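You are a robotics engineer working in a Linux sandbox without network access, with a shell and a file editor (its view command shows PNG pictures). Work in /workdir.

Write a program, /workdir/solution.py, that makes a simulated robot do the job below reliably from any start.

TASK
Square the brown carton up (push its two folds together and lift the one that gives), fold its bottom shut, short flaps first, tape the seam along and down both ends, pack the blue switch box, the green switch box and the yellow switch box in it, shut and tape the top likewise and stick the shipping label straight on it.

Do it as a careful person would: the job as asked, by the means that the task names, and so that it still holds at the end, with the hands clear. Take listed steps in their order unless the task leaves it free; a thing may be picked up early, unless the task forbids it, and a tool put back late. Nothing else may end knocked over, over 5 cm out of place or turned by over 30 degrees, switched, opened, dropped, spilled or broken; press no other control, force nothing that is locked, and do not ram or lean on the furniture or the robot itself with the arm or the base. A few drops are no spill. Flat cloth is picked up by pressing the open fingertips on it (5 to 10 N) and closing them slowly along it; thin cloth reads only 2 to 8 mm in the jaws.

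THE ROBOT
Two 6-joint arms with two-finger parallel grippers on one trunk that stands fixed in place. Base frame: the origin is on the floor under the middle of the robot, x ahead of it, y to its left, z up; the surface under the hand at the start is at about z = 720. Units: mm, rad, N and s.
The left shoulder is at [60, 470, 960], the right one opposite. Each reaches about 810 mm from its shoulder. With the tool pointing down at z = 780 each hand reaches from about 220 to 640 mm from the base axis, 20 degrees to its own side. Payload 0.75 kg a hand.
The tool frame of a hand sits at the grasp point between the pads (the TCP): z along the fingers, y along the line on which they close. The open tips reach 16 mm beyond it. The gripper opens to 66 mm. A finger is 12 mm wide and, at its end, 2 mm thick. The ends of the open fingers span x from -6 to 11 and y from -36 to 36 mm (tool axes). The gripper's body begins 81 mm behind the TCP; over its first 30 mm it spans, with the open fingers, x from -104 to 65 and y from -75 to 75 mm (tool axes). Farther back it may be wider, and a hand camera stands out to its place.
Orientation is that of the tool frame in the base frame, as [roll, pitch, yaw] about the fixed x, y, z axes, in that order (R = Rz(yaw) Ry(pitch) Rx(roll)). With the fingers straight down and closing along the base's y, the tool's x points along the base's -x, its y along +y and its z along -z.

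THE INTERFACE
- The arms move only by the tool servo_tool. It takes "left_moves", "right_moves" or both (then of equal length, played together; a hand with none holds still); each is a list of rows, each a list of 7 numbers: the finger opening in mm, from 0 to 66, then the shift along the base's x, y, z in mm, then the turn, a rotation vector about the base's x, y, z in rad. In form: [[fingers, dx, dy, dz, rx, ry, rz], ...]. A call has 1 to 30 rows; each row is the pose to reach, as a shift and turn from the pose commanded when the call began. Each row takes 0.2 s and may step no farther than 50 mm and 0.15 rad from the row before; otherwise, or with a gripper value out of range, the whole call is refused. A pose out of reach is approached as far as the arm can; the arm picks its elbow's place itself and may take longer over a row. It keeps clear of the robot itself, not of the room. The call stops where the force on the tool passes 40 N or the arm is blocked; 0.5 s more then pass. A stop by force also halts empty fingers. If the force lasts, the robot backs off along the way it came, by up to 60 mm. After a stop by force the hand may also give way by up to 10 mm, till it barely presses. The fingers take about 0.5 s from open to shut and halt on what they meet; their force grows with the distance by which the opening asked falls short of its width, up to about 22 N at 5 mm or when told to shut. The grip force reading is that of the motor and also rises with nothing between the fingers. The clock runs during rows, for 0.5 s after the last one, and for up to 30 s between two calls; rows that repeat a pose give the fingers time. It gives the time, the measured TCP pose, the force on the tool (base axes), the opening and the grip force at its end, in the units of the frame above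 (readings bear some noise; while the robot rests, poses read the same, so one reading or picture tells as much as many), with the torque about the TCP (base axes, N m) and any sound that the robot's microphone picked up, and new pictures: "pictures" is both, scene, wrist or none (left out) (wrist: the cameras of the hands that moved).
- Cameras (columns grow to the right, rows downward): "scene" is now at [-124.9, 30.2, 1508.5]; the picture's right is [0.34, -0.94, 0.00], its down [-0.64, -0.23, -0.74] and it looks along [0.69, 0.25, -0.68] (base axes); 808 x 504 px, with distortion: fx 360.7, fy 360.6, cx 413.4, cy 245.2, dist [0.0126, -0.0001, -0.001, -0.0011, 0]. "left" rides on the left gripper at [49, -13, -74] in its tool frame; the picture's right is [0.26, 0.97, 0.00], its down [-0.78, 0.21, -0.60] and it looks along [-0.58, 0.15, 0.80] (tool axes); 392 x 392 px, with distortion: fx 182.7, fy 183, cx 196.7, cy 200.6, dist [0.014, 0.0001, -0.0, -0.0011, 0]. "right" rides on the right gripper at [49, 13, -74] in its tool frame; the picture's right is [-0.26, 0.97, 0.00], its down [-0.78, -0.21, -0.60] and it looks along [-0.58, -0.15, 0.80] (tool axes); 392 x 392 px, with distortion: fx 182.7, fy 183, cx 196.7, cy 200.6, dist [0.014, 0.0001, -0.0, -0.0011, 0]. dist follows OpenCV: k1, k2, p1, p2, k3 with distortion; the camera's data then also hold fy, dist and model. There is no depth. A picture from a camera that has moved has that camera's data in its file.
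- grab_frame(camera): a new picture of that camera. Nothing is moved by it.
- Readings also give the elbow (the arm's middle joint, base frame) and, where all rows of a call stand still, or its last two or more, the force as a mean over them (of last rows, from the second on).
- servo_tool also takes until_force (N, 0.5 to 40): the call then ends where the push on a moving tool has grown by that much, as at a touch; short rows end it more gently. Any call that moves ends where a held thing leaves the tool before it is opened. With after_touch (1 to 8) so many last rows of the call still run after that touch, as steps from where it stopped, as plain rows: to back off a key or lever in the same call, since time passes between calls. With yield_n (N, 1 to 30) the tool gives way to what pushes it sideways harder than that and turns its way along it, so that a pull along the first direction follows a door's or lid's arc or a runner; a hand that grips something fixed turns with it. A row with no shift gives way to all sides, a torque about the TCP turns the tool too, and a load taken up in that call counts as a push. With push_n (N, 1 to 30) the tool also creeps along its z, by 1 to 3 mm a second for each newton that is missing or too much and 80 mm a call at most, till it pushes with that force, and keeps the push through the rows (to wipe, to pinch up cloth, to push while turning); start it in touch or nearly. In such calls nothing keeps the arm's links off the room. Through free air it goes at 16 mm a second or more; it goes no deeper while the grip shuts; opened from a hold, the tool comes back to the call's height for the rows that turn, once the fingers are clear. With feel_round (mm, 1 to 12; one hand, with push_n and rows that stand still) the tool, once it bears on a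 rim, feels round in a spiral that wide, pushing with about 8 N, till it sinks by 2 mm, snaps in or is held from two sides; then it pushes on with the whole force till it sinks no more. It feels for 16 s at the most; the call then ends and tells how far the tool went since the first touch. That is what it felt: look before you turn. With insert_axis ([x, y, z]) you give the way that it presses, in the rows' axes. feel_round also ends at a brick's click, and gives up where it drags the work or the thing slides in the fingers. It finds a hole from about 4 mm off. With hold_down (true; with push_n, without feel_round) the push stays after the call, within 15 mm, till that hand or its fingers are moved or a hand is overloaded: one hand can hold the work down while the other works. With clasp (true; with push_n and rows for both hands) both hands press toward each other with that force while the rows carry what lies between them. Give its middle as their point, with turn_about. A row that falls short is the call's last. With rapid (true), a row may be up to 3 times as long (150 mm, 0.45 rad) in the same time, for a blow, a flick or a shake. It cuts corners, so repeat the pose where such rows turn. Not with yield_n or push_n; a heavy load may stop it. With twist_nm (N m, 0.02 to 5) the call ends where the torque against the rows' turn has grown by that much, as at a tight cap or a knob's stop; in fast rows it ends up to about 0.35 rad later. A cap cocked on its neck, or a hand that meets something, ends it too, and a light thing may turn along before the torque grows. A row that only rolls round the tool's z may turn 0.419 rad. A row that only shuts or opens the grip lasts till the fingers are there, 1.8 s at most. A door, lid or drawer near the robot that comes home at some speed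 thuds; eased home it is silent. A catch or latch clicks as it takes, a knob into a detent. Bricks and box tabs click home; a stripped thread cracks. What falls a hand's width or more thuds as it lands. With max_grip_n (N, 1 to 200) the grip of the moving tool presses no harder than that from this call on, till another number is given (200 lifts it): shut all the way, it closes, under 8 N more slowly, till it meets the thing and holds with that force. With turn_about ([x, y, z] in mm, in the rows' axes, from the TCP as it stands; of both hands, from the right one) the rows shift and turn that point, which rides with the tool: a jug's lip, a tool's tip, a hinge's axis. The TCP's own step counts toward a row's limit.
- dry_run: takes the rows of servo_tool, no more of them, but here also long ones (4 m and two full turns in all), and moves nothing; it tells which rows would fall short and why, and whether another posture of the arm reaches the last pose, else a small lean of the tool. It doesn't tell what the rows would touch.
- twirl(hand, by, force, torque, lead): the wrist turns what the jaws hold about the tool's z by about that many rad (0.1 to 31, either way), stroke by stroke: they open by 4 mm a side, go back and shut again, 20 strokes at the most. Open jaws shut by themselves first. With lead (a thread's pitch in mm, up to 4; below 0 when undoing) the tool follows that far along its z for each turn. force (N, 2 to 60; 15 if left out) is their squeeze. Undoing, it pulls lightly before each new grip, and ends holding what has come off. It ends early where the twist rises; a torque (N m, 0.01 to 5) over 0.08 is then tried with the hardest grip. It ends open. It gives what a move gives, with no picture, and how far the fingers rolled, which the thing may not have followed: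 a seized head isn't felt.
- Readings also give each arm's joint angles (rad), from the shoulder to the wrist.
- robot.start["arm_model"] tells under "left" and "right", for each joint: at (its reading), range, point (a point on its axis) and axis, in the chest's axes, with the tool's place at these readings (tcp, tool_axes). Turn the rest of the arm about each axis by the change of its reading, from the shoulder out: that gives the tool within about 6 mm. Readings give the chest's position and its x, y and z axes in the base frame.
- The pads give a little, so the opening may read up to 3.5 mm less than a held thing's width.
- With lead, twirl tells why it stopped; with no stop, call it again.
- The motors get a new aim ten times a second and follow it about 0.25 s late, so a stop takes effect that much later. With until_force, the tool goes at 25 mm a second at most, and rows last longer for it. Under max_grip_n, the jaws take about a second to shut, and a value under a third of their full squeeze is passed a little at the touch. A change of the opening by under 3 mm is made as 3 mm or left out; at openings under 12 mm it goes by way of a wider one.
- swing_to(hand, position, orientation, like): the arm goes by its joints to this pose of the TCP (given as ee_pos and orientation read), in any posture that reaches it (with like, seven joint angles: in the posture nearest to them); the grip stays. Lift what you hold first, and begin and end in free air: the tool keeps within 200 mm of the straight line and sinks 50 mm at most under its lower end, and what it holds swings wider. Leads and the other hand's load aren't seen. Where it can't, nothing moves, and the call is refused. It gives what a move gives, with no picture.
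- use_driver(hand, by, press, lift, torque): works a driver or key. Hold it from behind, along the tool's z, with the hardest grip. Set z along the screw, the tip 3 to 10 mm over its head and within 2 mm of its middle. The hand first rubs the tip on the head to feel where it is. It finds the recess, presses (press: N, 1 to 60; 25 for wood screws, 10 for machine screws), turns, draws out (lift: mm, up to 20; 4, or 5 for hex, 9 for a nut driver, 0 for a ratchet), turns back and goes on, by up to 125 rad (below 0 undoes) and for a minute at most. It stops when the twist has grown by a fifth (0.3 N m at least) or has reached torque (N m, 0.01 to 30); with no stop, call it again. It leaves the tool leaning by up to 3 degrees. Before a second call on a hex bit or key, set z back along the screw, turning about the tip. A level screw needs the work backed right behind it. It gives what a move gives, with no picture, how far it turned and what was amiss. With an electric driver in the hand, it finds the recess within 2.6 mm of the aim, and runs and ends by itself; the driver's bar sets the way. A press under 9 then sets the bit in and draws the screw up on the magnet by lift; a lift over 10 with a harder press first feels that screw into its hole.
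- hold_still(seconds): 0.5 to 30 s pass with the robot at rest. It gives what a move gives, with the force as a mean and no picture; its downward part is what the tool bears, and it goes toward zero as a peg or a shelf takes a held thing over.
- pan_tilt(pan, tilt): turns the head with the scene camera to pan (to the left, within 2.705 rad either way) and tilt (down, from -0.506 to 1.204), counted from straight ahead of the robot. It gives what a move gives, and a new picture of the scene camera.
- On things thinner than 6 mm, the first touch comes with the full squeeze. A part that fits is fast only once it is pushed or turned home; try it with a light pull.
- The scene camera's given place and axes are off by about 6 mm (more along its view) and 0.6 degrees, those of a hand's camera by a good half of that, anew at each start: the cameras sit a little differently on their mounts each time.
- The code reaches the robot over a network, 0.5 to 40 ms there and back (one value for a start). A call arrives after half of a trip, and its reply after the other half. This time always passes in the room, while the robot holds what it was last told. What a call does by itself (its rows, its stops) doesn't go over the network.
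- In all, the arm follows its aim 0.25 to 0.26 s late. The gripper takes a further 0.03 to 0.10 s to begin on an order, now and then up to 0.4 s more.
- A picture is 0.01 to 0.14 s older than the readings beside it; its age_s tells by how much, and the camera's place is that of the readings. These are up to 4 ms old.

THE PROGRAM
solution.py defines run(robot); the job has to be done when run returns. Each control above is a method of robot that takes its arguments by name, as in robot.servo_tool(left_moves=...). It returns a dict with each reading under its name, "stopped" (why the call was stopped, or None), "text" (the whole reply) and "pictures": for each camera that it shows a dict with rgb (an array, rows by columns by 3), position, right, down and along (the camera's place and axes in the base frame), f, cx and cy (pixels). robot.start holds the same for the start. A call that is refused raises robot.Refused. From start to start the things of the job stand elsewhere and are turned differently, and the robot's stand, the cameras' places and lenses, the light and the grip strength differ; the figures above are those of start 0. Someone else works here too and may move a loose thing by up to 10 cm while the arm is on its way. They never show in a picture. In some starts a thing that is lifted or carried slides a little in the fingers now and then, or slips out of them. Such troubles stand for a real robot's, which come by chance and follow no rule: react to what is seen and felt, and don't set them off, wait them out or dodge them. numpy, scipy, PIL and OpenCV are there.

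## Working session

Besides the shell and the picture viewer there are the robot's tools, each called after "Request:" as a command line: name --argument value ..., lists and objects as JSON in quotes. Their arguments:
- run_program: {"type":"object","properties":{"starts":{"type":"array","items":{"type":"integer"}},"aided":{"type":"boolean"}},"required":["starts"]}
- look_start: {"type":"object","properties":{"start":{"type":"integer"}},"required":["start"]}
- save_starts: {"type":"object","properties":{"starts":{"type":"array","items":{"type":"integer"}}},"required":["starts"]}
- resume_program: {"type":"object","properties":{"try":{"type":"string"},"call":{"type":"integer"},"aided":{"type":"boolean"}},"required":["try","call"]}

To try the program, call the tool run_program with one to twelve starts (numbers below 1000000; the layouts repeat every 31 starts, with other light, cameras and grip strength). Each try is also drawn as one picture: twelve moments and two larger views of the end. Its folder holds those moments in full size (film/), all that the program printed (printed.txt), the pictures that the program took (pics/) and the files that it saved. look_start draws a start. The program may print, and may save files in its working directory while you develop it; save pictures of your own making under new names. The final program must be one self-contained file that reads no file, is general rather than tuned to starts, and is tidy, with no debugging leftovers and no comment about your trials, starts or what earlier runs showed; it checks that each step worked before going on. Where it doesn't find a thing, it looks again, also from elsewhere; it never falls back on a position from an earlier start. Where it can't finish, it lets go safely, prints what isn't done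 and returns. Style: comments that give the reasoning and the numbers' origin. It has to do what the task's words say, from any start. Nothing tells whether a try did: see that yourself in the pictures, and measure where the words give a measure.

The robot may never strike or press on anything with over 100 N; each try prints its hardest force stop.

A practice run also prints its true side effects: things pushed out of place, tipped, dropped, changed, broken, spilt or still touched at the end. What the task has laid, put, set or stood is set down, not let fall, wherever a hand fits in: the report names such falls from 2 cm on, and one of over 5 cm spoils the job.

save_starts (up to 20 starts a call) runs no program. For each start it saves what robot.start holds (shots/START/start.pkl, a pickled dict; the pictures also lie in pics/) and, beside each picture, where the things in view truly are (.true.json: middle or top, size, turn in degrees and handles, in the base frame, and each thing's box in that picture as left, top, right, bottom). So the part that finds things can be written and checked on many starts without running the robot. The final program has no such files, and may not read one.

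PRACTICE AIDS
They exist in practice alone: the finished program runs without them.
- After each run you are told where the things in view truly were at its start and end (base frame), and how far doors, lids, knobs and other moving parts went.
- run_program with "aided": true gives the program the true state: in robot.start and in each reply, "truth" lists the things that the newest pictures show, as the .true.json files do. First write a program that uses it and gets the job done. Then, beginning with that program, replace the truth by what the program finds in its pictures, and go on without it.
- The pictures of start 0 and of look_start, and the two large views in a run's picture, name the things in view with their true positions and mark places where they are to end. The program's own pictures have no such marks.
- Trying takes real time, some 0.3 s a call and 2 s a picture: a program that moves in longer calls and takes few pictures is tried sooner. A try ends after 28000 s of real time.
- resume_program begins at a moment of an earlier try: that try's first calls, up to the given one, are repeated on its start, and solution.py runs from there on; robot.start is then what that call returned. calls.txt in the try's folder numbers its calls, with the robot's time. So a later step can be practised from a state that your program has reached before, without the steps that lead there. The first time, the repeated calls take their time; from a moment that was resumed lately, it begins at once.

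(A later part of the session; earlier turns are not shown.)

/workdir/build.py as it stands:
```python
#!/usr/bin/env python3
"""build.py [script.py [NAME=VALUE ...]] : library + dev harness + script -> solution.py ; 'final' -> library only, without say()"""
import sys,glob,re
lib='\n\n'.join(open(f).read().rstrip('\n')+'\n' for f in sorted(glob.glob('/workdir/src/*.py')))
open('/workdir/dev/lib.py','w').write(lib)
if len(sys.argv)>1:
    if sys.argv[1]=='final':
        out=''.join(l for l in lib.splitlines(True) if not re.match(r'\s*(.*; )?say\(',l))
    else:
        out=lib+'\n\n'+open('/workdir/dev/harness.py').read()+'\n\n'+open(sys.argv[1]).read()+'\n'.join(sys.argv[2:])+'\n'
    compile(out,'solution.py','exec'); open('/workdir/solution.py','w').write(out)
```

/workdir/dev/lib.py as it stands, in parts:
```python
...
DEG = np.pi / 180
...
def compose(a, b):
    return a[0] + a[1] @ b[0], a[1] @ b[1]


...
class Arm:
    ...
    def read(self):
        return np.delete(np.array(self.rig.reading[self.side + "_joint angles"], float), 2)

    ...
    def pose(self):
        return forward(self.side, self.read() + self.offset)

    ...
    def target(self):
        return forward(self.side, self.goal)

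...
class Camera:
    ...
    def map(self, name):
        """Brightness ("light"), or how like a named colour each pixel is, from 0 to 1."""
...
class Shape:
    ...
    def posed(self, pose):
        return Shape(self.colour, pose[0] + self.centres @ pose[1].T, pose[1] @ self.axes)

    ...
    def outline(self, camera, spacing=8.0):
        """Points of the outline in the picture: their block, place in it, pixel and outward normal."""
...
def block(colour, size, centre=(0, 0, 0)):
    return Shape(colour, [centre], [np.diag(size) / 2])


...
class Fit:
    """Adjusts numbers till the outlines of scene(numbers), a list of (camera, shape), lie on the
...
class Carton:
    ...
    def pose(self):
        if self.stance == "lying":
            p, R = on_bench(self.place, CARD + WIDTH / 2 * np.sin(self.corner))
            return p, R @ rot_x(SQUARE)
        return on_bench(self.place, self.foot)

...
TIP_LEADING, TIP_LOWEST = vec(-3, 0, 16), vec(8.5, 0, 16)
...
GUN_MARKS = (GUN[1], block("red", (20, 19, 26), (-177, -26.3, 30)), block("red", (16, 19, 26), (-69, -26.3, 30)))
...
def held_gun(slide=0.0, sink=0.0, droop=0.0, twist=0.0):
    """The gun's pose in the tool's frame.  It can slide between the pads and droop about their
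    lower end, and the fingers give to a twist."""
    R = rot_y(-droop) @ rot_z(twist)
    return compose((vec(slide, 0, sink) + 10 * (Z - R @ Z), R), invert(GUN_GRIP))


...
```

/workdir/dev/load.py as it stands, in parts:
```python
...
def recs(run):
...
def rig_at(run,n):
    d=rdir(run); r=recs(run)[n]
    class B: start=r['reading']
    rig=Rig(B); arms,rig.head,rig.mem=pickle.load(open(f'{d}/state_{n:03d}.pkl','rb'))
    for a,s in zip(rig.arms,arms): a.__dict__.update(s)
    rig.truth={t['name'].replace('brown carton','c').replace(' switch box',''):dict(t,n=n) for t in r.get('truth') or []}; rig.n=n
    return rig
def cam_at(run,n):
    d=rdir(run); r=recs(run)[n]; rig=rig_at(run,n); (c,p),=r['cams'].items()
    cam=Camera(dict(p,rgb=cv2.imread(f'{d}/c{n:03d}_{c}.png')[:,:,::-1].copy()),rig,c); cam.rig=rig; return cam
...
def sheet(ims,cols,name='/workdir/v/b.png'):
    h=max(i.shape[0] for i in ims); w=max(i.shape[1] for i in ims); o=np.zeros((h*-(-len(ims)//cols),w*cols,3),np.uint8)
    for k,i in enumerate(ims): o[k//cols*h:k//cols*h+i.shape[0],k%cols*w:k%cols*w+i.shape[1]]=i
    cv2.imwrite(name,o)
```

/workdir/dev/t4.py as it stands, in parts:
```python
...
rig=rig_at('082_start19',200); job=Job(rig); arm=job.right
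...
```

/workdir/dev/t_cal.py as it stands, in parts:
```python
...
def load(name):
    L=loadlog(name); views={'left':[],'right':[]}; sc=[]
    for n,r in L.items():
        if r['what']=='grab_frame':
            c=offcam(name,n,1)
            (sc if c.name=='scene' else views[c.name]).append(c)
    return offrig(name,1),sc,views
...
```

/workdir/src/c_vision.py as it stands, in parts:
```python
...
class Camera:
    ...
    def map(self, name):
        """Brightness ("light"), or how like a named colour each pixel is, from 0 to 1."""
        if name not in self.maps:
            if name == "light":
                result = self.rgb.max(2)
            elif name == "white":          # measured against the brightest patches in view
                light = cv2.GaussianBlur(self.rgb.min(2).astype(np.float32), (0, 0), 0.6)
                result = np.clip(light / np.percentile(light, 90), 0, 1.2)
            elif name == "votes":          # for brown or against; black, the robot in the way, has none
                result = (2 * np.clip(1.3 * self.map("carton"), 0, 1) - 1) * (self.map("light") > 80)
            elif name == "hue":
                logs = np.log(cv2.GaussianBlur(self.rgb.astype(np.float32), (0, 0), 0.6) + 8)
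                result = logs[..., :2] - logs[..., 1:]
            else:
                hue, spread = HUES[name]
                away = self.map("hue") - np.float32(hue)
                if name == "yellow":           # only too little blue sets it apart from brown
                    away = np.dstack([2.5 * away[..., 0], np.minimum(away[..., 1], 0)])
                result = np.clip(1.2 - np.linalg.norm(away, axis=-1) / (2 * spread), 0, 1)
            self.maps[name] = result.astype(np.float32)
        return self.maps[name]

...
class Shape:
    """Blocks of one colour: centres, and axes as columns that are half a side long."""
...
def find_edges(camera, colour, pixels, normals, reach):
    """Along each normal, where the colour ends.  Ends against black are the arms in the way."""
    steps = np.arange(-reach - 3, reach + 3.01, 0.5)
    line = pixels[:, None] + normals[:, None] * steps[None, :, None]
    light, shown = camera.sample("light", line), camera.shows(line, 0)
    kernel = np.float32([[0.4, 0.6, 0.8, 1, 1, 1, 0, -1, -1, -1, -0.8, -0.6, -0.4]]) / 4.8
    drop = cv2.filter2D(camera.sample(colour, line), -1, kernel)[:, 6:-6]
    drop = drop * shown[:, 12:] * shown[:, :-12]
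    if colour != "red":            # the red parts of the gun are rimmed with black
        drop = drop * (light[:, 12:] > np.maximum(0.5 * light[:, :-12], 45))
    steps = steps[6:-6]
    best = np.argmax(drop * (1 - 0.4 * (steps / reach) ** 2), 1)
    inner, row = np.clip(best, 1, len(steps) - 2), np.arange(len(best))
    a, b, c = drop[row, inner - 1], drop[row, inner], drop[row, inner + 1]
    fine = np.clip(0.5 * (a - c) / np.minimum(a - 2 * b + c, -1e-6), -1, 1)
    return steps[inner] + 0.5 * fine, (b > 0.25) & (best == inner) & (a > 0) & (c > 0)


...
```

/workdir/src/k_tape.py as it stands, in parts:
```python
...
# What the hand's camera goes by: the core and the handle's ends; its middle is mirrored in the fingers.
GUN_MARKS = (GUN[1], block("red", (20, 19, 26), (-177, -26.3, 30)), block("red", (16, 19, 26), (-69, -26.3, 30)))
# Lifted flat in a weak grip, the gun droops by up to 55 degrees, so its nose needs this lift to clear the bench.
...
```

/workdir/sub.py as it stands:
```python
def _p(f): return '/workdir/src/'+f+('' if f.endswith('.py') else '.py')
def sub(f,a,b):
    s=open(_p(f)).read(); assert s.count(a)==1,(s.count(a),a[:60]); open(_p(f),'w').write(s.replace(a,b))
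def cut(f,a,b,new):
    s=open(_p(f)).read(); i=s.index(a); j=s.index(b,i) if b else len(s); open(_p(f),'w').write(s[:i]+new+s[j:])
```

```bash
cd /workdir/dev; cat > g4.py <<'E'
from load import *
import time
data=pickle.load(open('gunset.pkl','rb'))[::2]
cams=[cam_at(d[0],d[1]) for d in data]
core,far,near=GUN_MARKS
cap=block("red",(5,19,26),(-184.5,-26.3,30))
G0=((0, 0), (0, 0.3), (0, 0.6), (0, 0.9), (18, 0), (36, 0))
def est(cam,marks,guesses,reaches,mode,spread=(8,4,.15,.07)):
    arm=cam.rig.right
    def scene(x): return [(cam, part.posed(compose(arm.pose, held_gun(*x)))) for part in marks]
    fits=[Fit(scene,(s,0,d,0),spread,reaches,spacing=3) for s,d in guesses]
    return max(fits,key=lambda f:(np.abs(f.misses)<2.5).sum()).x
V={'cur':((core,far,near),G0,(40,28,20,15,15)),
   'cap':((core,cap,near),G0,(40,28,20,15,15)),
   'cap2':((core,core,cap,cap,near),G0,(40,28,20,15,15)),
   'cap3':((core,core,cap,cap,cap,near),G0,(40,28,20,15,15)),
   'nonear':((core,cap),G0,(40,28,20,15,15)),
}
import sys
for k in sys.argv[1:]:
    t=time.time(); X_=np.array([est(c,*V[k],0) for c in cams]); e=(X_[:,2]-[d[3][2] for d in data])/DEG
    small=np.array([d[3][2]<0.25 for d in data])
    print(k,'med',np.median(e[small]).round(1),'sd',e[small].std().round(1),'bad',[(d[0][-2:],d[1],round(v)) for d,v in zip(data,e) if abs(v)>3.5],'slide',np.percentile(X_[small,0],[5,25,50,75,95]),'sink',np.percentile(X_[small,1],[5,50,95]),'tw',np.percentile(X_[small,3]/DEG,[5,50,95]),round(time.time()-t))
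E
python3 g4.py cur cap2 & python3 g4.py cap cap3 nonear; wait
```

```text
cur med -0.4 sd 3.4 bad [('19', 230, -4), ('31', 160, -8), ('31', 164, -7), ('31', 172, -7), ('31', 181, -8), ('31', 185, -10), ('31', 202, -9), ('31', 206, -9), ('31', 223, -9), ('31', 227, -10), ('31', 248, -10), ('48', 504, -64), ('31', 151, -9), ('31', 162, -7), ('63', 146, -7), ('63', 152, -8), ('66', 298, -8), ('66', 338, -8), ('66', 352, -8), ('66', 356, -8)] slide [ 0.3  1.8  2.8  5.9 12.1] sink [-4.  -0.8  3. ] tw [-0.5  1.   4.2] 24
cap2 med -0.3 sd 8.3 bad [('19', 247, -7), ('19', 262, 61), ('19', 284, 49), ('48', 504, -64), ('31', 162, -7), ('66', 346, -5), ('66', 373, -6)] slide [-0.5  1.8  2.6  3.9  7.5] sink [-5.  -1.4  2.6] tw [-0.3  1.   4.2] 36
cap med -0.3 sd 5.3 bad [('19', 230, -4), ('19', 247, -7), ('19', 262, 32), ('19', 284, 32), ('31', 172, -4), ('31', 185, -10), ('31', 206, -9), ('31', 235, 10), ('48', 504, -64), ('31', 162, -7), ('66', 310, -5), ('66', 328, -5), ('66', 373, -6)] slide [-0.3  1.7  2.6  4.2  7.6] sink [-4.3 -1.1  2.1] tw [-0.2  0.9  4.3] 25
cap3 med -0.3 sd 1.4 bad [('19', 284, -7), ('48', 504, -64), ('66', 310, -6), ('66', 346, -5), ('66', 373, -6)] slide [0.3 1.9 2.7 4.1 9.5] sink [-5.  -1.3  3.1] tw [-0.3  1.   3.9] 45
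nonear med -0.2 sd 8.5 bad [('19', 262, 61), ('19', 284, 55), ('48', 504, -48)] slide [-0.5  1.7  2.5  3.7  7.4] sink [-4.3 -1.4  2.2] tw [-0.3  0.9  3.8] 15
```

```bash
cd /workdir/dev; cat > g5.py <<'E'
from load import *
ims=[]
core,far,near=GUN_MARKS
cap=block("red",(5,19,26),(-184.5,-26.3,30))
for run,n in (('092_start66',310),('092_start66',346),('092_start66',276),('092_start31',162),('091_start31',185),('091_start48',504),('087_start19',284),('091_start34',194)):
    cam=cam_at(run,n); arm=cam.rig.right
    def scene(x): return [(cam, part.posed(compose(arm.pose, held_gun(*x)))) for part in (core,cap,near)]
    im=np.ascontiguousarray(cam.rgb[:,:,::-1]).copy()
    for _,sh in scene((2.5,-1.5,0.03,0.017)):
        for u in sh.outline(cam,3)[2]: cv2.circle(im,tuple(int(v) for v in np.round(u)),0,(0,255,0),-1)
    m=cv2.cvtColor((cam.map('red')*255).astype(np.uint8),cv2.COLOR_GRAY2BGR)
    ims.append(np.vstack([im[60:370,100:320],m[60:370,100:320]]))
sheet(ims,8)
E
python3 g5.py
```

```text
(no output)
```

View /workdir/v/b.png

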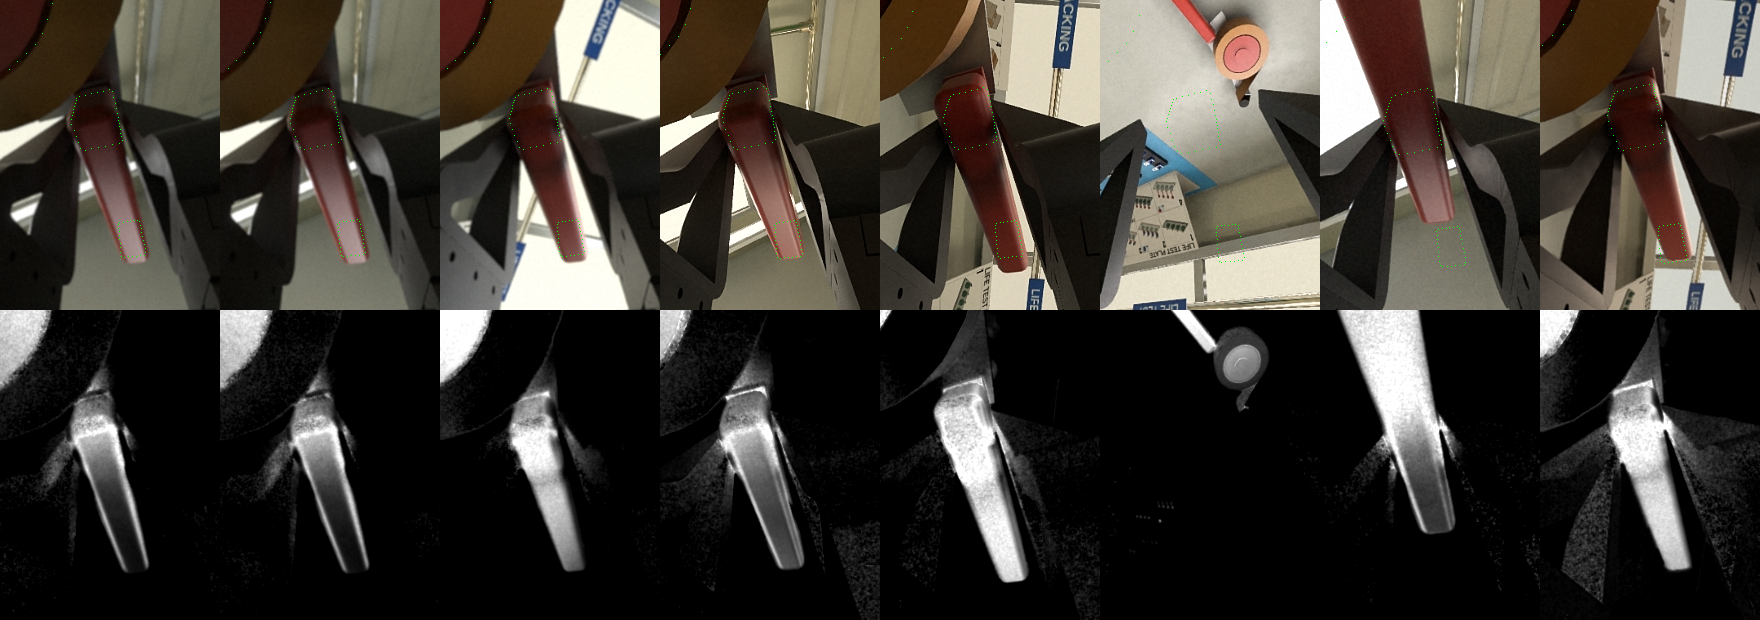

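```bash
cd /workdir; python3 - <<'E'
from sub import *
sub('c_vision.py','''            elif name == "hue":''','''            elif name == "pink":           # red, even where its gloss mirrors a lamp
                result = np.clip(self.map("hue") @ np.float32((4, -3)), 0, 1)
            elif name == "hue":''')
sub('c_vision.py','''if colour != "red":  ''','''if colour not in ("red", "pink"):''')
E
python3 build.py; cd dev; python3 - <<'E'
s=open('g4.py').read()
s=s.replace("   'nonear'","""   'p1':((core,P(far),near),G0,(40,28,20,15,15)),
   'p2':((core,P(cap),P(cap),near),G0,(40,28,20,15,15)),
   'p3':((core,core,P(cap),P(cap),P(cap),near),G0,(40,28,20,15,15)),
   'p4':((core,core,P(cap),P(cap),P(near)),G0,(40,28,20,15,15)),
   'nonear'""").replace("V={","P=lambda s:Shape('pink',s.centres,s.axes)\nV={").replace("if abs(v)>3.5]","if abs(v)>3 and d[1]!=504]").replace("small=np.array([d[3][2]<0.25 for d in data])","small=np.array([d[3][2]<0.25 for d in data])")
open('g4.py','w').write(s)
s=open('g5.py').read().replace("cam.map('red')","cam.map('pink')"); open('g5.py','w').write(s)
E
python3 g4.py p1 p3 & python3 g4.py p2 p4; wait; python3 g5.py
```

```text
p2 med 0.5 sd 2.0 bad [('19', 262, -9), ('19', 284, -13), ('43', 246, 4), ('31', 162, 3)] slide [0.2 1.6 2.5 4.1 7.4] sink [-3.5 -0.5  2.7] tw [-0.7  0.1  3.7] 29
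p4 med 0.5 sd 1.2 bad [('19', 284, -7)] slide [0.3 1.5 2.3 3.9 7.4] sink [-4.  -0.8  3.2] tw [-0.6  0.1  3.7] 49
p1 med 0.5 sd 1.2 bad [('19', 262, 3), ('19', 284, -6), ('43', 246, 3), ('31', 162, 3)] slide [0.  1.5 2.5 4.  7.6] sink [-3.4 -0.5  3.4] tw [-0.9  0.1  3.7] 29
p3 med 0.4 sd 1.7 bad [('19', 262, 3), ('19', 284, -13)] slide [0.1 1.5 2.2 3.8 7.4] sink [-4.1 -0.8  3.4] tw [-0.7  0.1  3.8] 61
```

View /workdir/v/b.png

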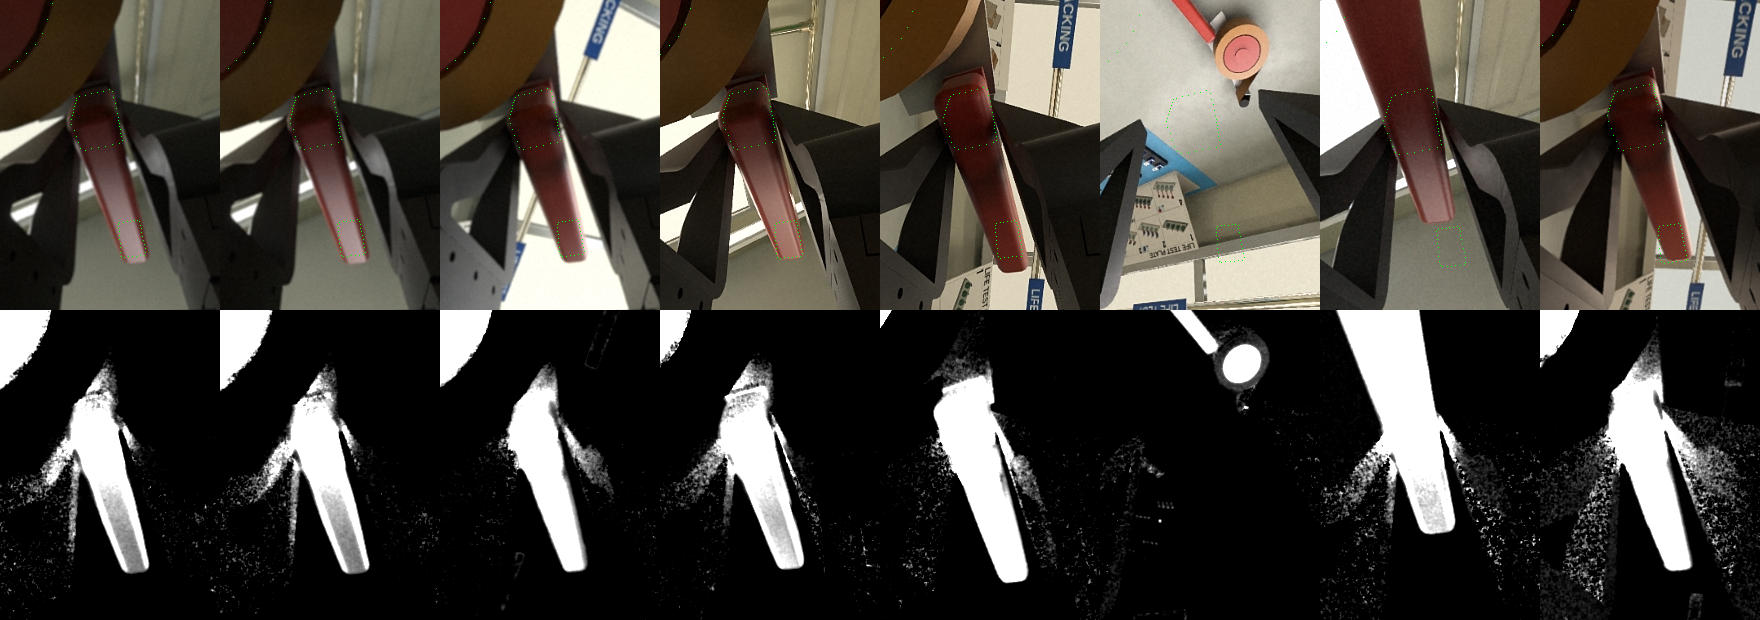

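```bash
cd /workdir; python3 - <<'E'
from sub import *
sub('k_tape.py','block("red", (20, 19, 26), (-177, -26.3, 30))','block("pink", (20, 19, 26), (-177, -26.3, 30))')
E
python3 build.py; cd dev; sed -i 's/\[::2\]/[1::2]/' g4.py; sed -i "s/   'nonear'/   'one':((core,P(far),near),((3,0.02),),(40,28,20,15,15)),\n   'nonear'/" g4.py; python3 g4.py p1 & python3 g4.py one; wait
```

```text
one med 0.5 sd 1.4 bad [('19', 250, -4), ('19', 267, -9), ('19', 201, -52), ('19', 243, -55), ('31', 269, -22), ('34', 448, -54), ('34', 490, -54), ('48', 506, -4), ('66', 376, -53)] slide [-0.4  1.3  2.4  4.3  7.3] sink [-3.1 -0.5  3.1] tw [-1.   0.   2.8] 8
p1 med 0.6 sd 4.9 bad [('48', 506, 48)] slide [-0.1  1.2  2.5  4.3  7.7] sink [-2.9 -0.4  3. ] tw [-1.  -0.   2.8] 31
```

```bash
cd /workdir; for r in 092_start66 092_start75 091_start43 091_start34 092_start31 092_start63 091_start48 082_start19 082_start22; do echo "-- $r"; grep -E "^   squeeze|found lying|^   room|^   slide" runs/$r/log.txt | sed 's/array//g;s/  */ /g;s/ squeeze/ s/;s/ found lying.*corner/ =>/;s/flaps.*//;s/room \([0-9.]*\).*\] \[/room \1 [/' | tr '\n' '|' | cut -c1-1500; echo; done
```

```text
-- 092_start66
 room 3.0 [([ 384., -196., -75.])]| slide 4 of 4 (([429., -38., 746.]), 72) (([ 533., -322., 751.]), 80)| room 1.6 []| s 2 3 2.5 4.5 6.0| s 2 10 2.7 4.7 6.5| s 10 10 1.9 4.8 29.0| s 10 16 1.3 4.7 29.1| s 10 22 1.6 4.9 29.1| s 25 11 -7.2 4.5 67.9| s 45 7 -25.0 5.6 117.0| s 2 5 3.1 5.1 6.4| => 1 | room 3.2 [([ 384., -208., -75.])]| slide 2 of 2 (([351., -33., 746.]), 80) (([ 429., -321., 751.]), 80)| room 2.8 [([ 384., -196., -75.])]| slide 2 of 2 (([354., -47., 746.]), 80) (([ 428., -337., 751.]), 80)| room 0.7 []| s 2 3 1.6 4.6 6.6| s 2 10 3.0 5.1 6.9| s 10 10 0.9 3.9 28.9| s 10 16 1.4 4.5 28.6| s 10 22 1.8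 5.4 28.5| s 25 11 -6.2 5.8 68.9| s 45 7 -26.4 4.4 114.4| s 2 5 2.6 5.0 6.8| => 1 | room 0.7 []| s 2 3 1.8 4.4 7.5| s 2 10 2.3 4.5 7.5| s 10 10 1.0 4.7 30.1| s 10 16 0.9 4.7 30.4| s 10 22 1.3 4.8 30.0| s 25 11 -6.0 4.5 69.4| s 45 7 -26.3 4.9 116.7| s 2 5 2.4 4.0 8.6| => 1 | room 0.7 []| s 2 3 1.9 4.3 6.7| s 2 10 2.5 4.6 6.7| s 10 10 1.3 4.2 28.2| s 10 16 1.6 4.2 28.3| s 10 22 1.6 4.2 28.3| s 25 11 -6.1 4.1 68.1| s 45 7 -25.9 4.5 116.4| s 2 5 2.0 4.1 7.3| => 1 | room 0.6 []| s 2 3 1.9 3.9 6.0| s 2 10 2.3 4.3 6.2| s 10 10 1.1 4.9 27.2| s 10 16 1.3 4.9 27.3| s 10 22 0.7 4.7 27.4| s 25 11 -7.5 4.6 66.8| s 45 7 -27.1 4.5 113.2| s 2 5 2.6 3.8 5.7| => 1 | room 0.6 []| s 2 3 1.1 3.4 10.2| s 2 10 1.9 4.5 10.6| s 10 10 0.4 4.5 31.3| s 10 16 2.5 5.7 30.8| s 10 22 2.7 5.8 31.2| s 25 11 2.0 5.6 71.7| s 45 7 0.5 4.7 119.0| s 65 5 4.3 12.0 151.5| s 82 4 3.9 13.9 164.4| s 100 4 3.6 66.9 16

-- 092_start75
 room 1.4 [([ 372., -232., -90.])]| slide 3 of 3 (([370., -64., 746.]), 72) (([ 432., -315., 751.]), 80)| room 1.6 [([ 372., -232., -90.])]| slide 2 of 2 (([322., -65., 746.]), 80) (([ 386., -312., 751.]), 80)| room 1.4 [([ 360., -232., -90.])]| slide 2 of 2 (([321., -66., 746.]), 80) (([ 383., -314., 751.]), 80)| room 0.3 []| s 2 3 -0.5 4.9 5.8| s 2 10 0.5 4.7 6.5| s 10 10 -0.1 5.3 29.6| s 10 16 0.6 5.9 29.8| s 10 22 0.9 5.8 29.8| s 25 11 -6.3 6.2 69.0| s 45 7 -26.5 5.1 115.4| s 2 5 0.1 5.5 7.1| => 2 | room 0.3 []| s 2 3 0.4 5.0 5.3| s 2 10 1.0 5.6 4.8| s 10 10 0.4 5.9 28.0| s 10 16 0.2 4.9 28.2| s 10 22 0.4 4.9 28.2| s 25 11 -6.9 5.2 68.5| s 45 7 -26.9 5.5 116.0| s 2 5 0.0 5.6 6.1| => 2 | room 1.3 [([ 360., -232., -90.])]| slide 2 of 2 (([320., -63., 746.]), 80) (([ 374., -312., 751.]), 80)| room 0.3 []| s 2 3 -0.0 4.5 7.9| s 2 10 0.6 5.2 8.3| s 10 10 -0.9 5.2 30.7| s 10 16 0.3 6.6 30.4|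 s 10 22 2.0 7.7 31.3| s 25 11 1.1 7.6 72.0| s 45 7 -0.4 6.0 118.2| s 65 5 -1.3 10.7 149.8| s 82 4 1.5 13.2 164.0| s 100 4 1.8 69.1 164.6| s 120 4 6.6 138.5 163.9| s 135 4 -3.1 177.7 163.2| s 115 2 3.2 106.2 164.5| s 100 2 3.1 43.7 164.5| s 92 2 2.0 12.7 164.4| => 87 | => 87 |

-- 091_start43
 room 7.8 [([ 384., -160., -85.])]| room 4.8 [([ 384., -160., -85.])]| room 1.8 [([ 384., -160., -85.])]| slide 10 of 10 (([ 309., -117., 747.]), 65) (([ 581., -189., 751.]), 80)| room 0.1 []| s 2 3 3.0 4.3 6.0| s 2 10 3.7 4.0 6.2| s 10 10 2.2 4.0 28.7| s 10 16 2.0 4.0 29.8| s 10 22 3.0 4.6 30.2| s 25 11 -4.3 4.7 68.4| s 45 7 -24.4 4.9 116.9| s 2 5 3.6 3.7 8.1| => 3 | room 0.1 []| s 2 3 1.7 3.7 6.2| s 2 10 3.8 4.3 6.2| s 10 10 2.9 4.4 28.3| s 10 16 2.8 4.3 29.0| s 10 22 3.4 4.9 28.4| s 25 11 -4.1 5.0 68.5| s 45 7 -24.7 4.9 115.1| s 2 5 3.9 3.4 6.9| => 3 | room 0.1 []| s 2 3 1.7 3.0 7.9| s 2 10 3.8 4.4 8.1| s 10 10 2.4 4.9 30.8| s 10 16 4.0 5.1 32.4| s 10 22 3.7 5.8 32.4| s 25 11 3.4 5.4 71.5| s 45 7 3.1 5.2 117.5| s 65 5 6.0 11.9 150.6| s 82 4 5.1 12.8 161.9| s 100 4 5.6 70.4 163.7| s 120 4 7.0 137.8 163.9| s 135 4 0.4 176.8 163.9| s 115 2 2.6 108.1 164.3| s 100 2 4.1 43.6 163.8| s 92 2 5.2 14.3 163.8| => 91 | => 90 | => 90 | => 90 |

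-- 091_start34
 room 5.3 [([ 360., -244., -85.])]| room 2.2 [([ 360., -244., -85.])]| slide 2 of 2 (([ 383., -108., 747.]), 65) (([ 389., -411., 751.]), 80)| room 2.2 [([ 360., -244., -85.])]| slide 2 of 2 (([351., -84., 746.]), 72) (([ 385., -384., 751.]), 80)| room 2.2 [([ 372., -244., -80.])]| slide 2 of 2 (([350., -82., 746.]), 72) (([ 383., -382., 751.]), 80)| room 2.1 [([ 372., -244., -80.])]| slide 2 of 2 (([337., -84., 746.]), 72) (([ 405., -378., 751.]), 80)| room 0.4 []| s 2 3 2.8 5.8 7.8| s 2 10 3.3 5.5 7.8| s 10 10 1.3 5.5 30.8| s 10 16 3.4 6.3 30.7| s 10 22 3.2 6.3 30.8| s 25 11 2.6 5.6 69.6| s 45 7 2.3 6.5 115.6| s 65 5 3.2 11.7 148.6| s 82 4 2.6 12.4 161.5| s 100 4 4.8 69.7 162.6| s 120 4 6.4 138.9 162.5| s 135 4 -1.7 176.3 161.5| s 115 2 2.9 106.6 163.4| s 100 2 2.2 43.0 162.7| s 92 2 6.4 15.1 162.7| => 90 | => 90 | => 90 | => 90 |

-- 092_start31
 room 2.9 [([ 348., -220., -90.])]| slide 4 of 4 (([440., -12., 746.]), 80) (([ 442., -311., 751.]), 80)| room 1.6 []| s 2 3 0.8 4.5 8.3| s 2 10 5.2 5.1 8.3| s 10 10 3.0 4.1 30.0| s 10 16 3.8 4.4 30.2| s 10 22 4.4 5.3 29.9| s 25 11 4.1 5.5 70.7| s 45 7 1.8 4.7 116.1| s 65 5 2.5 10.4 148.1| s 82 4 3.0 13.2 161.9| s 100 4 5.0 69.1 162.9| s 120 4 5.8 137.8 162.5| s 135 4 1.4 177.2 161.6| s 115 2 4.2 108.1 163.1| s 100 2 5.2 43.6 163.9| s 92 2 5.0 14.1 163.8| => 89 | => 89 | => 90 | => 90 | => 90 | => 90 |

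-- 092_start63
 room 1.7 [([ 360., -172., -90.])]| slide 2 of 2 (([376., 11., 746.]), 80) (([ 397., -286., 751.]), 80)| room 0.3 []| s 2 3 0.7 4.6 7.6| s 2 10 1.8 5.0 8.1| s 10 10 1.2 5.6 28.9| s 10 16 2.4 5.6 30.0| s 10 22 2.0 5.5 30.4| s 25 11 1.2 5.2 70.2| s 45 7 -0.3 5.7 116.6| s 65 5 -2.1 8.8 148.5| s 82 4 2.8 13.1 164.2| s 100 4 3.2 68.8 164.4| s 120 4 7.5 136.0 163.7| s 135 4 -2.1 176.0 162.5| s 115 2 5.7 109.7 164.4| s 100 2 3.9 44.3 163.6| s 92 2 3.5 12.9 163.6| => 89 | => 89 | => 90 | => 90 | => 90 | => 90 |

-- 091_start48
 room 4.2 [([ 384., -196., -90.])]| room 1.2 [([ 384., -196., -90.])]| slide 2 of 2 (([314., -65., 746.]), 80) (([ 377., -313., 751.]), 80)| room 0.2 []| s 2 3 0.9 4.8 6.6| s 2 10 2.3 4.1 6.9| s 10 10 1.0 4.4 29.7| s 10 16 2.8 4.2 30.9| s 10 22 3.6 5.1 30.9| s 25 11 1.5 4.5 68.9| s 45 7 0.7 5.3 116.6| s 65 5 1.5 10.7 149.6| s 82 4 2.3 13.3 162.6| s 100 4 1.4 65.9 163.5| s 120 4 7.6 136.2 163.4| s 135 4 -1.7 175.4 162.1| s 115 2 0.6 105.8 163.2| s 100 2 4.5 44.0 164.0| s 92 2 3.0 12.8 164.5| => 87 | => 87 | => 90 | => 90 |

-- 082_start19
 room 4.5 [([ 360., -244., -85.])]| room 1.5 [([ 360., -244., -85.])]| slide 3 of 4 (([ 379., -117., 747.]), 60) (([ 405., -377., 751.]), 80)| room 1.4 [([ 360., -244., -85.])]| slide 2 of 2 (([384., -93., 747.]), 65) (([ 391., -396., 751.]), 80)| room 0.8 []| s 2 3 2.4 4.2 6.2| s 2 10 3.4 4.5 6.7| s 10 10 2.6 5.1 28.9| s 10 16 2.1 4.1 29.3| s 10 22 2.6 4.8 29.9| s 25 11 -5.9 3.9 68.7| s 45 7 -25.2 4.1 115.8| s 2 5 3.8 4.5 8.3| => 2 | room 0.7 []| s 2 3 1.4 4.5 5.4| s 2 10 3.9 5.5 5.9| s 10 10 2.7 5.5 28.6| s 10 16 2.2 4.7 29.2| s 10 22 2.4 5.6 29.1| s 25 11 -5.4 5.3 67.7| s 45 7 -25.4 5.1 114.8| s 2 5 3.4 4.3 6.2| => 3 | room 0.7 []| s 2 3 1.2 4.4 8.3| s 2 10 2.9 4.4 8.8| s 10 10 2.1 4.9 30.6| s 10 16 2.1 5.4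 31.6| s 10 22 2.8 4.9 31.4| s 25 11 2.4 5.5 70.1| s 45 7 0.6 4.7 116.0| s 65 5 2.8 12.3 149.0| s 82 4 3.0 13.8 162.7| s 100 4 4.1 69.0 163.2| s 120 4 4.7 138.1 163.4| s 135 4 -0.5 176.7 163.2| s 115 2 1.9 109.4 163.9| s 100 2 7.1 46.5 161.9| s 92 2 7.1 15.1 161.8| => 89 | => 89 |

-- 082_start22
 room 1.3 []| s 2 3 3.0 3.4 9.2| s 2 10 4.5 3.4 10.0| s 10 10 3.3 3.5 29.7| s 10 16 4.6 3.7 29.4| s 10 22 4.5 3.7 31.0| s 25 11 -2.7 3.4 69.7| s 45 7 1.3 4.6 114.7| s 65 5 -1.9 9.3 146.9| s 82 4 -4.6 8.9 160.9| s 100 4 0.1 64.5 162.6| s 120 4 12.2 136.5 163.0| s 135 4 0.8 176.4 162.2| s 115 2 7.8 107.2 163.6| s 100 2 5.1 43.6 163.6| s 92 2 4.3 13.3 164.2| => 88 | => 88 | => 90 | => 90 |
```

```bash
cd /workdir; python3 - <<'E'
import glob,re,os
for f in sorted(glob.glob('runs/*/log.txt')):
    tries=[];cur=None
    for l in open(f):
        if l.startswith('   squeeze'):
            v=l.split()[1:]
            try: v=[float(x) for x in v]
            except: continue
            if len(v)!=5: continue
            if v[1]==3: cur=[v]; tries.append(cur)
            elif cur: cur.append(v)
    if tries: print(f.split('/')[1],' | '.join(f"{t[0][0]:.0f}: {t[0][3]:.1f},{t[0][4]:.1f} "+('OK' if any(s[0]>100 for s in t) else f"X{[ (int(s[0]),round(s[2])) for s in t if abs(s[2])>6][:1]}") for t in tries))
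E
```

```text
082_start19 2: 4.2,6.2 X[(45, -25)] | 2: 4.5,5.4 X[(45, -25)] | 2: 4.4,8.3 OK
082_start22 2: 3.4,9.2 OK
091_start31 2: 5.0,7.7 OK
091_start34 2: 5.8,7.8 OK
091_start43 2: 4.3,6.0 X[(45, -24)] | 2: 3.7,6.2 X[(45, -25)] | 2: 3.0,7.9 OK
091_start48 2: 4.8,6.6 OK
092_start31 2: 4.5,8.3 OK
092_start63 2: 4.6,7.6 OK
092_start66 2: 4.5,6.0 X[(25, -7)] | 2: 4.6,6.6 X[(25, -6)] | 2: 4.4,7.5 X[(45, -26)] | 2: 4.3,6.7 X[(25, -6)] | 2: 3.9,6.0 X[(25, -8)] | 2: 3.4,10.2 OK
092_start75 2: 4.9,5.8 X[(25, -6)] | 2: 5.0,5.3 X[(25, -7)] | 2: 4.5,7.9 OK
```

```bash
cd /workdir/dev; python3 - <<'E'
from load import *
for run in ('082_start19','082_start22','091_start34','091_start43','091_start48','092_start31','092_start63','092_start66','092_start75'):
    R=recs(run); out=[]
    ns=[n for n,r in R.items() if r['what']=='servo_tool' and r['where'].endswith('square_up') and R.get(n+1,{}).get('where','').endswith('square_up') and R.get(n+2,{}).get('where','').endswith('squeeze')]
    for n in ns:
        e=[]
        for k in (n,n+1,n+2,n+3):
            a=rig_at(run,k).right; e.append((a.pose[0]+a.pose[1]@TIP_LEADING-a.target[0]-a.target[1]@TIP_LEADING)[2])
        out.append(str(np.round(e,1)))
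    print(run,*out)
E
```

```text
082_start19 [-0.5 -0.6 -2.  -1.6] [-1.1 -0.8 -1.7 -1.2] [-0.6 -0.7 -1.1 -0.7]
082_start22 [-0.4  0.3  0.9  1.7]
091_start34 [-1.4 -1.8 -0.5 -0.5]
091_start43 [-0.  -0.8 -2.3 -2.1] [ 0.6 -0.5 -0.9 -0.9] [-1.3 -1.1 -1.6 -1.4]
091_start48 [-1.3 -1.3 -1.6 -1.4]
092_start31 [ 1.  -0.3 -0.  -0. ]
092_start63 [-0.6 -1.2 -0.7 -0.2]
092_start66 [-1.6 -2.2 -2.2 -1.8] [-0.  -1.2 -0.5 -0.2] [-1.5 -2.8 -2.  -1.9] [-1.4 -1.9 -1.6 -1.5] [ 0.4 -0.5 -0.1  0.2] [-0.1 -1.1 -0.3  0.1]
092_start75 [-1.8 -2.6 -2.4 -1.8] [-1.3 -1.2 -1.8 -2.3] [-1.2 -1.5 -1.6 -1.1]
```

```bash
cd /workdir; grep -n "row \|out of reach" runs/09[0-2]*/log.txt | cut -c1-260; cat src/f_travel.py
```

```text
runs/091_start48/log.txt:498:#429 e_box.back_off R 362 132 769 e 0 0 0 a0 F 0 2 -1 w52 |  stopped in row 5 (right hand): the arm was blocked; the commanded pose is now the measured
runs/091_start48/log.txt:499:   TROUBLE a hand was stopped: stopped in row 5 (right hand): the arm was blocked; the commanded pose is now the measured one
runs/091_start48/log.txt:500:#430 epeat.withdraw R 349 115 750 e 0 0 0 a0 F -2 -4 -1 w52 |  stopped in row 4 (right hand): the arm was blocked; the commanded pose is now the measured
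runs/091_start48/log.txt:548:#484 old_long_flaps R 407 -183 851 e 0 0 0 a0 F -4 -2 9 w66 |  stopped in row 5 (right hand): the force on the tool passed its limit at 53 N (the reading
runs/091_start48/log.txt:549:   TROUBLE a hand was stopped: stopped in row 5 (right hand): the force on the tool passed its limit at 53 N (the readings are from after the stop); the commanded pose is now the measured one
runs/092_start75/log.txt:191:   !212 left hand out of reach, approached as far as the arm can: row 14 (row 14: the arm can't take that pose from this posture; short by 9.0 mm and 0.017 rad)
# ----------------------------------------------------------------------------------------------
# Getting about without touching anything.  An arm is a set of balls.
# ----------------------------------------------------------------------------------------------
PARKED = vec(-0.35, -0.45, 1.95, 0, 1.45, 0)       # drawn back and turned out, off the head's view
MARGIN = 25.0                                      # a swinging arm is up to 15 mm off its way
# Tool x, y, z and radius, from side views of a hand: wrist, motor, mount, rail, camera.
HAND_BALLS = np.array([(0, 0, -195, 42), (0, 0, -155, 42), (-12, 0, -115, 40), (-55, 0, -128, 26), (-90, 0, -122, 36),
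                       *[(0, y, -87, 27) for y in (-58, -30, 0, 30, 58)], (52, 0, -87, 22)], float)
FINGER_BALLS = np.array([(3, 0, 11, 6), (1, 5, -3, 11), (-1, 10, -22, 17), (-12, 15, -50, 20), (12, 15, -50, 20)], float)


def moved(balls, pose):
    return np.column_stack([pose[0] + balls[:, :3] @ pose[1].T, balls[:, 3]])


def placed(balls, *places):
    return np.vstack([moved(balls, on_bench(place)) for place in places])


def hand_balls(pose, opening, held=()):
    finger = FINGER_BALLS + (0, opening / 2, 0, 0)
    return moved(np.vstack([HAND_BALLS, finger, finger * (1, -1, 1, 1), *held]), pose)


def arm_balls(arm, q, opening=None):
    p, R, points, _ = chain(arm.side, q)
    forearm = np.column_stack([np.linspace(points[2], points[3], 6)[:5], np.full(5, 45)])
    return np.vstack([hand_balls((p, R), arm.opening if opening is None else opening, arm.held), forearm])


def clearance(balls, shape):
    return float((shape.distance(balls[:, :3]) - balls[:, 3]).min())


def gap_between(a, b):
    return float((np.linalg.norm(a[:, None, :3] - b[None, :, :3], axis=-1) - a[:, None, 3] - b[None, :, 3]).min())


def hand_at(point, R, opening=None, local=TIP):
    """The pose, and opening if any, that brings this point of the tool to that point."""
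    pose = (np.asarray(point, float) - R @ local, R)
    return pose if opening is None else (*pose, opening)


def raised(pose, by):
    """The pose shifted by a vector, or upward by a number."""
    return (pose[0] + (by * Z if np.isscalar(by) else by), *pose[1:])


def route(arm, goal, obstacles):
    """Postures that lead to the goal by clear swings: the shortest way through a few that lie
    above its two ends, or that have the arm drawn up."""
    other = next(a for a in arm.rig.arms if a is not arm)
    other_balls = arm_balls(other, other.goal)

    def room(q):
        balls = arm_balls(arm, q)
        return min(clearance(balls, obstacles), gap_between(balls, other_balls))

    nodes = [arm.goal, goal]
    for end in (arm.goal, goal):
        p, R = forward(arm.side, end)
        inward = -level(heading(p - shoulder(arm.side)))
        shifts = (70 * Z, 150 * Z, 150 * Z + 100 * inward, 260 * Z + 100 * inward, 40 * Z - 80 * R[:, 2])
        nodes += [inverse(arm.side, p + shift, R, end) for shift in shifts]
        nodes += [np.r_[waist, bent, end[3:]] for waist in (end[0], 0.0) for bent in ((-0.35, 1.45), (-0.2, 0.9))]
    within = [np.clip(q, JOINT_LOW + 0.1, JOINT_HIGH - 0.1) for q in nodes[2:] + [PARKED] if q is not None]
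    nodes = nodes[:2] + [q for q in within if room(q) > MARGIN]
    # An end that is itself close to something may be left or reached that closely.
    needs = [min(room(q), MARGIN) - 3 for q in nodes[:2]] + [MARGIN - 3] * (len(nodes) - 2)
    queue, done = [(0.0, [0])], set()
    while queue:
        cost, way = heapq.heappop(queue)
        if way[-1] in done:
            continue
        if len(way) > 1:
            a, b = nodes[way[-2]], nodes[way[-1]]
            count = 2 + int(np.abs((b - a) * (2, 2, 1.5, 1, 1, 0.7)).max() / 0.08)
            if any(room(a + (b - a) * k / count) < min(MARGIN - 3, needs[way[-2]] + 3 * k - 3, needs[way[-1]] + 3 * (count - k) - 3)
                   for k in range(1, count)):
                continue
        if way[-1] == 1:
            return [nodes[n] for n in way[1:]]
        done.add(way[-1])
        for n, q in enumerate(nodes):
            if n not in done:
                heapq.heappush(queue, (cost + 0.3 + norm((q - nodes[way[-1]]) * (2, 2, 1.5, 1, 1, 0.7)), way + [n]))
    raise Failed(f"the {arm.side} arm finds no clear way")


def travel(arm, goal, obstacles):
    """Swing to these joint angles round everything in the way."""
    for _ in range(3):
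        if np.abs(goal - arm.goal).max() < 1e-3:
            return
        for q in route(arm, goal, obstacles):
            # Through a straight wrist the robot may come out in the other posture; resync mends that.
            if not arm.rig.swing({arm: q}) or np.abs(arm.read() + arm.offset - q).max() > 0.3:
                arm.rig.resync(arm)
                break
    if np.abs(goal - arm.goal).max() > 1e-3:
        raise Failed(f"the {arm.side} arm is blocked")
```

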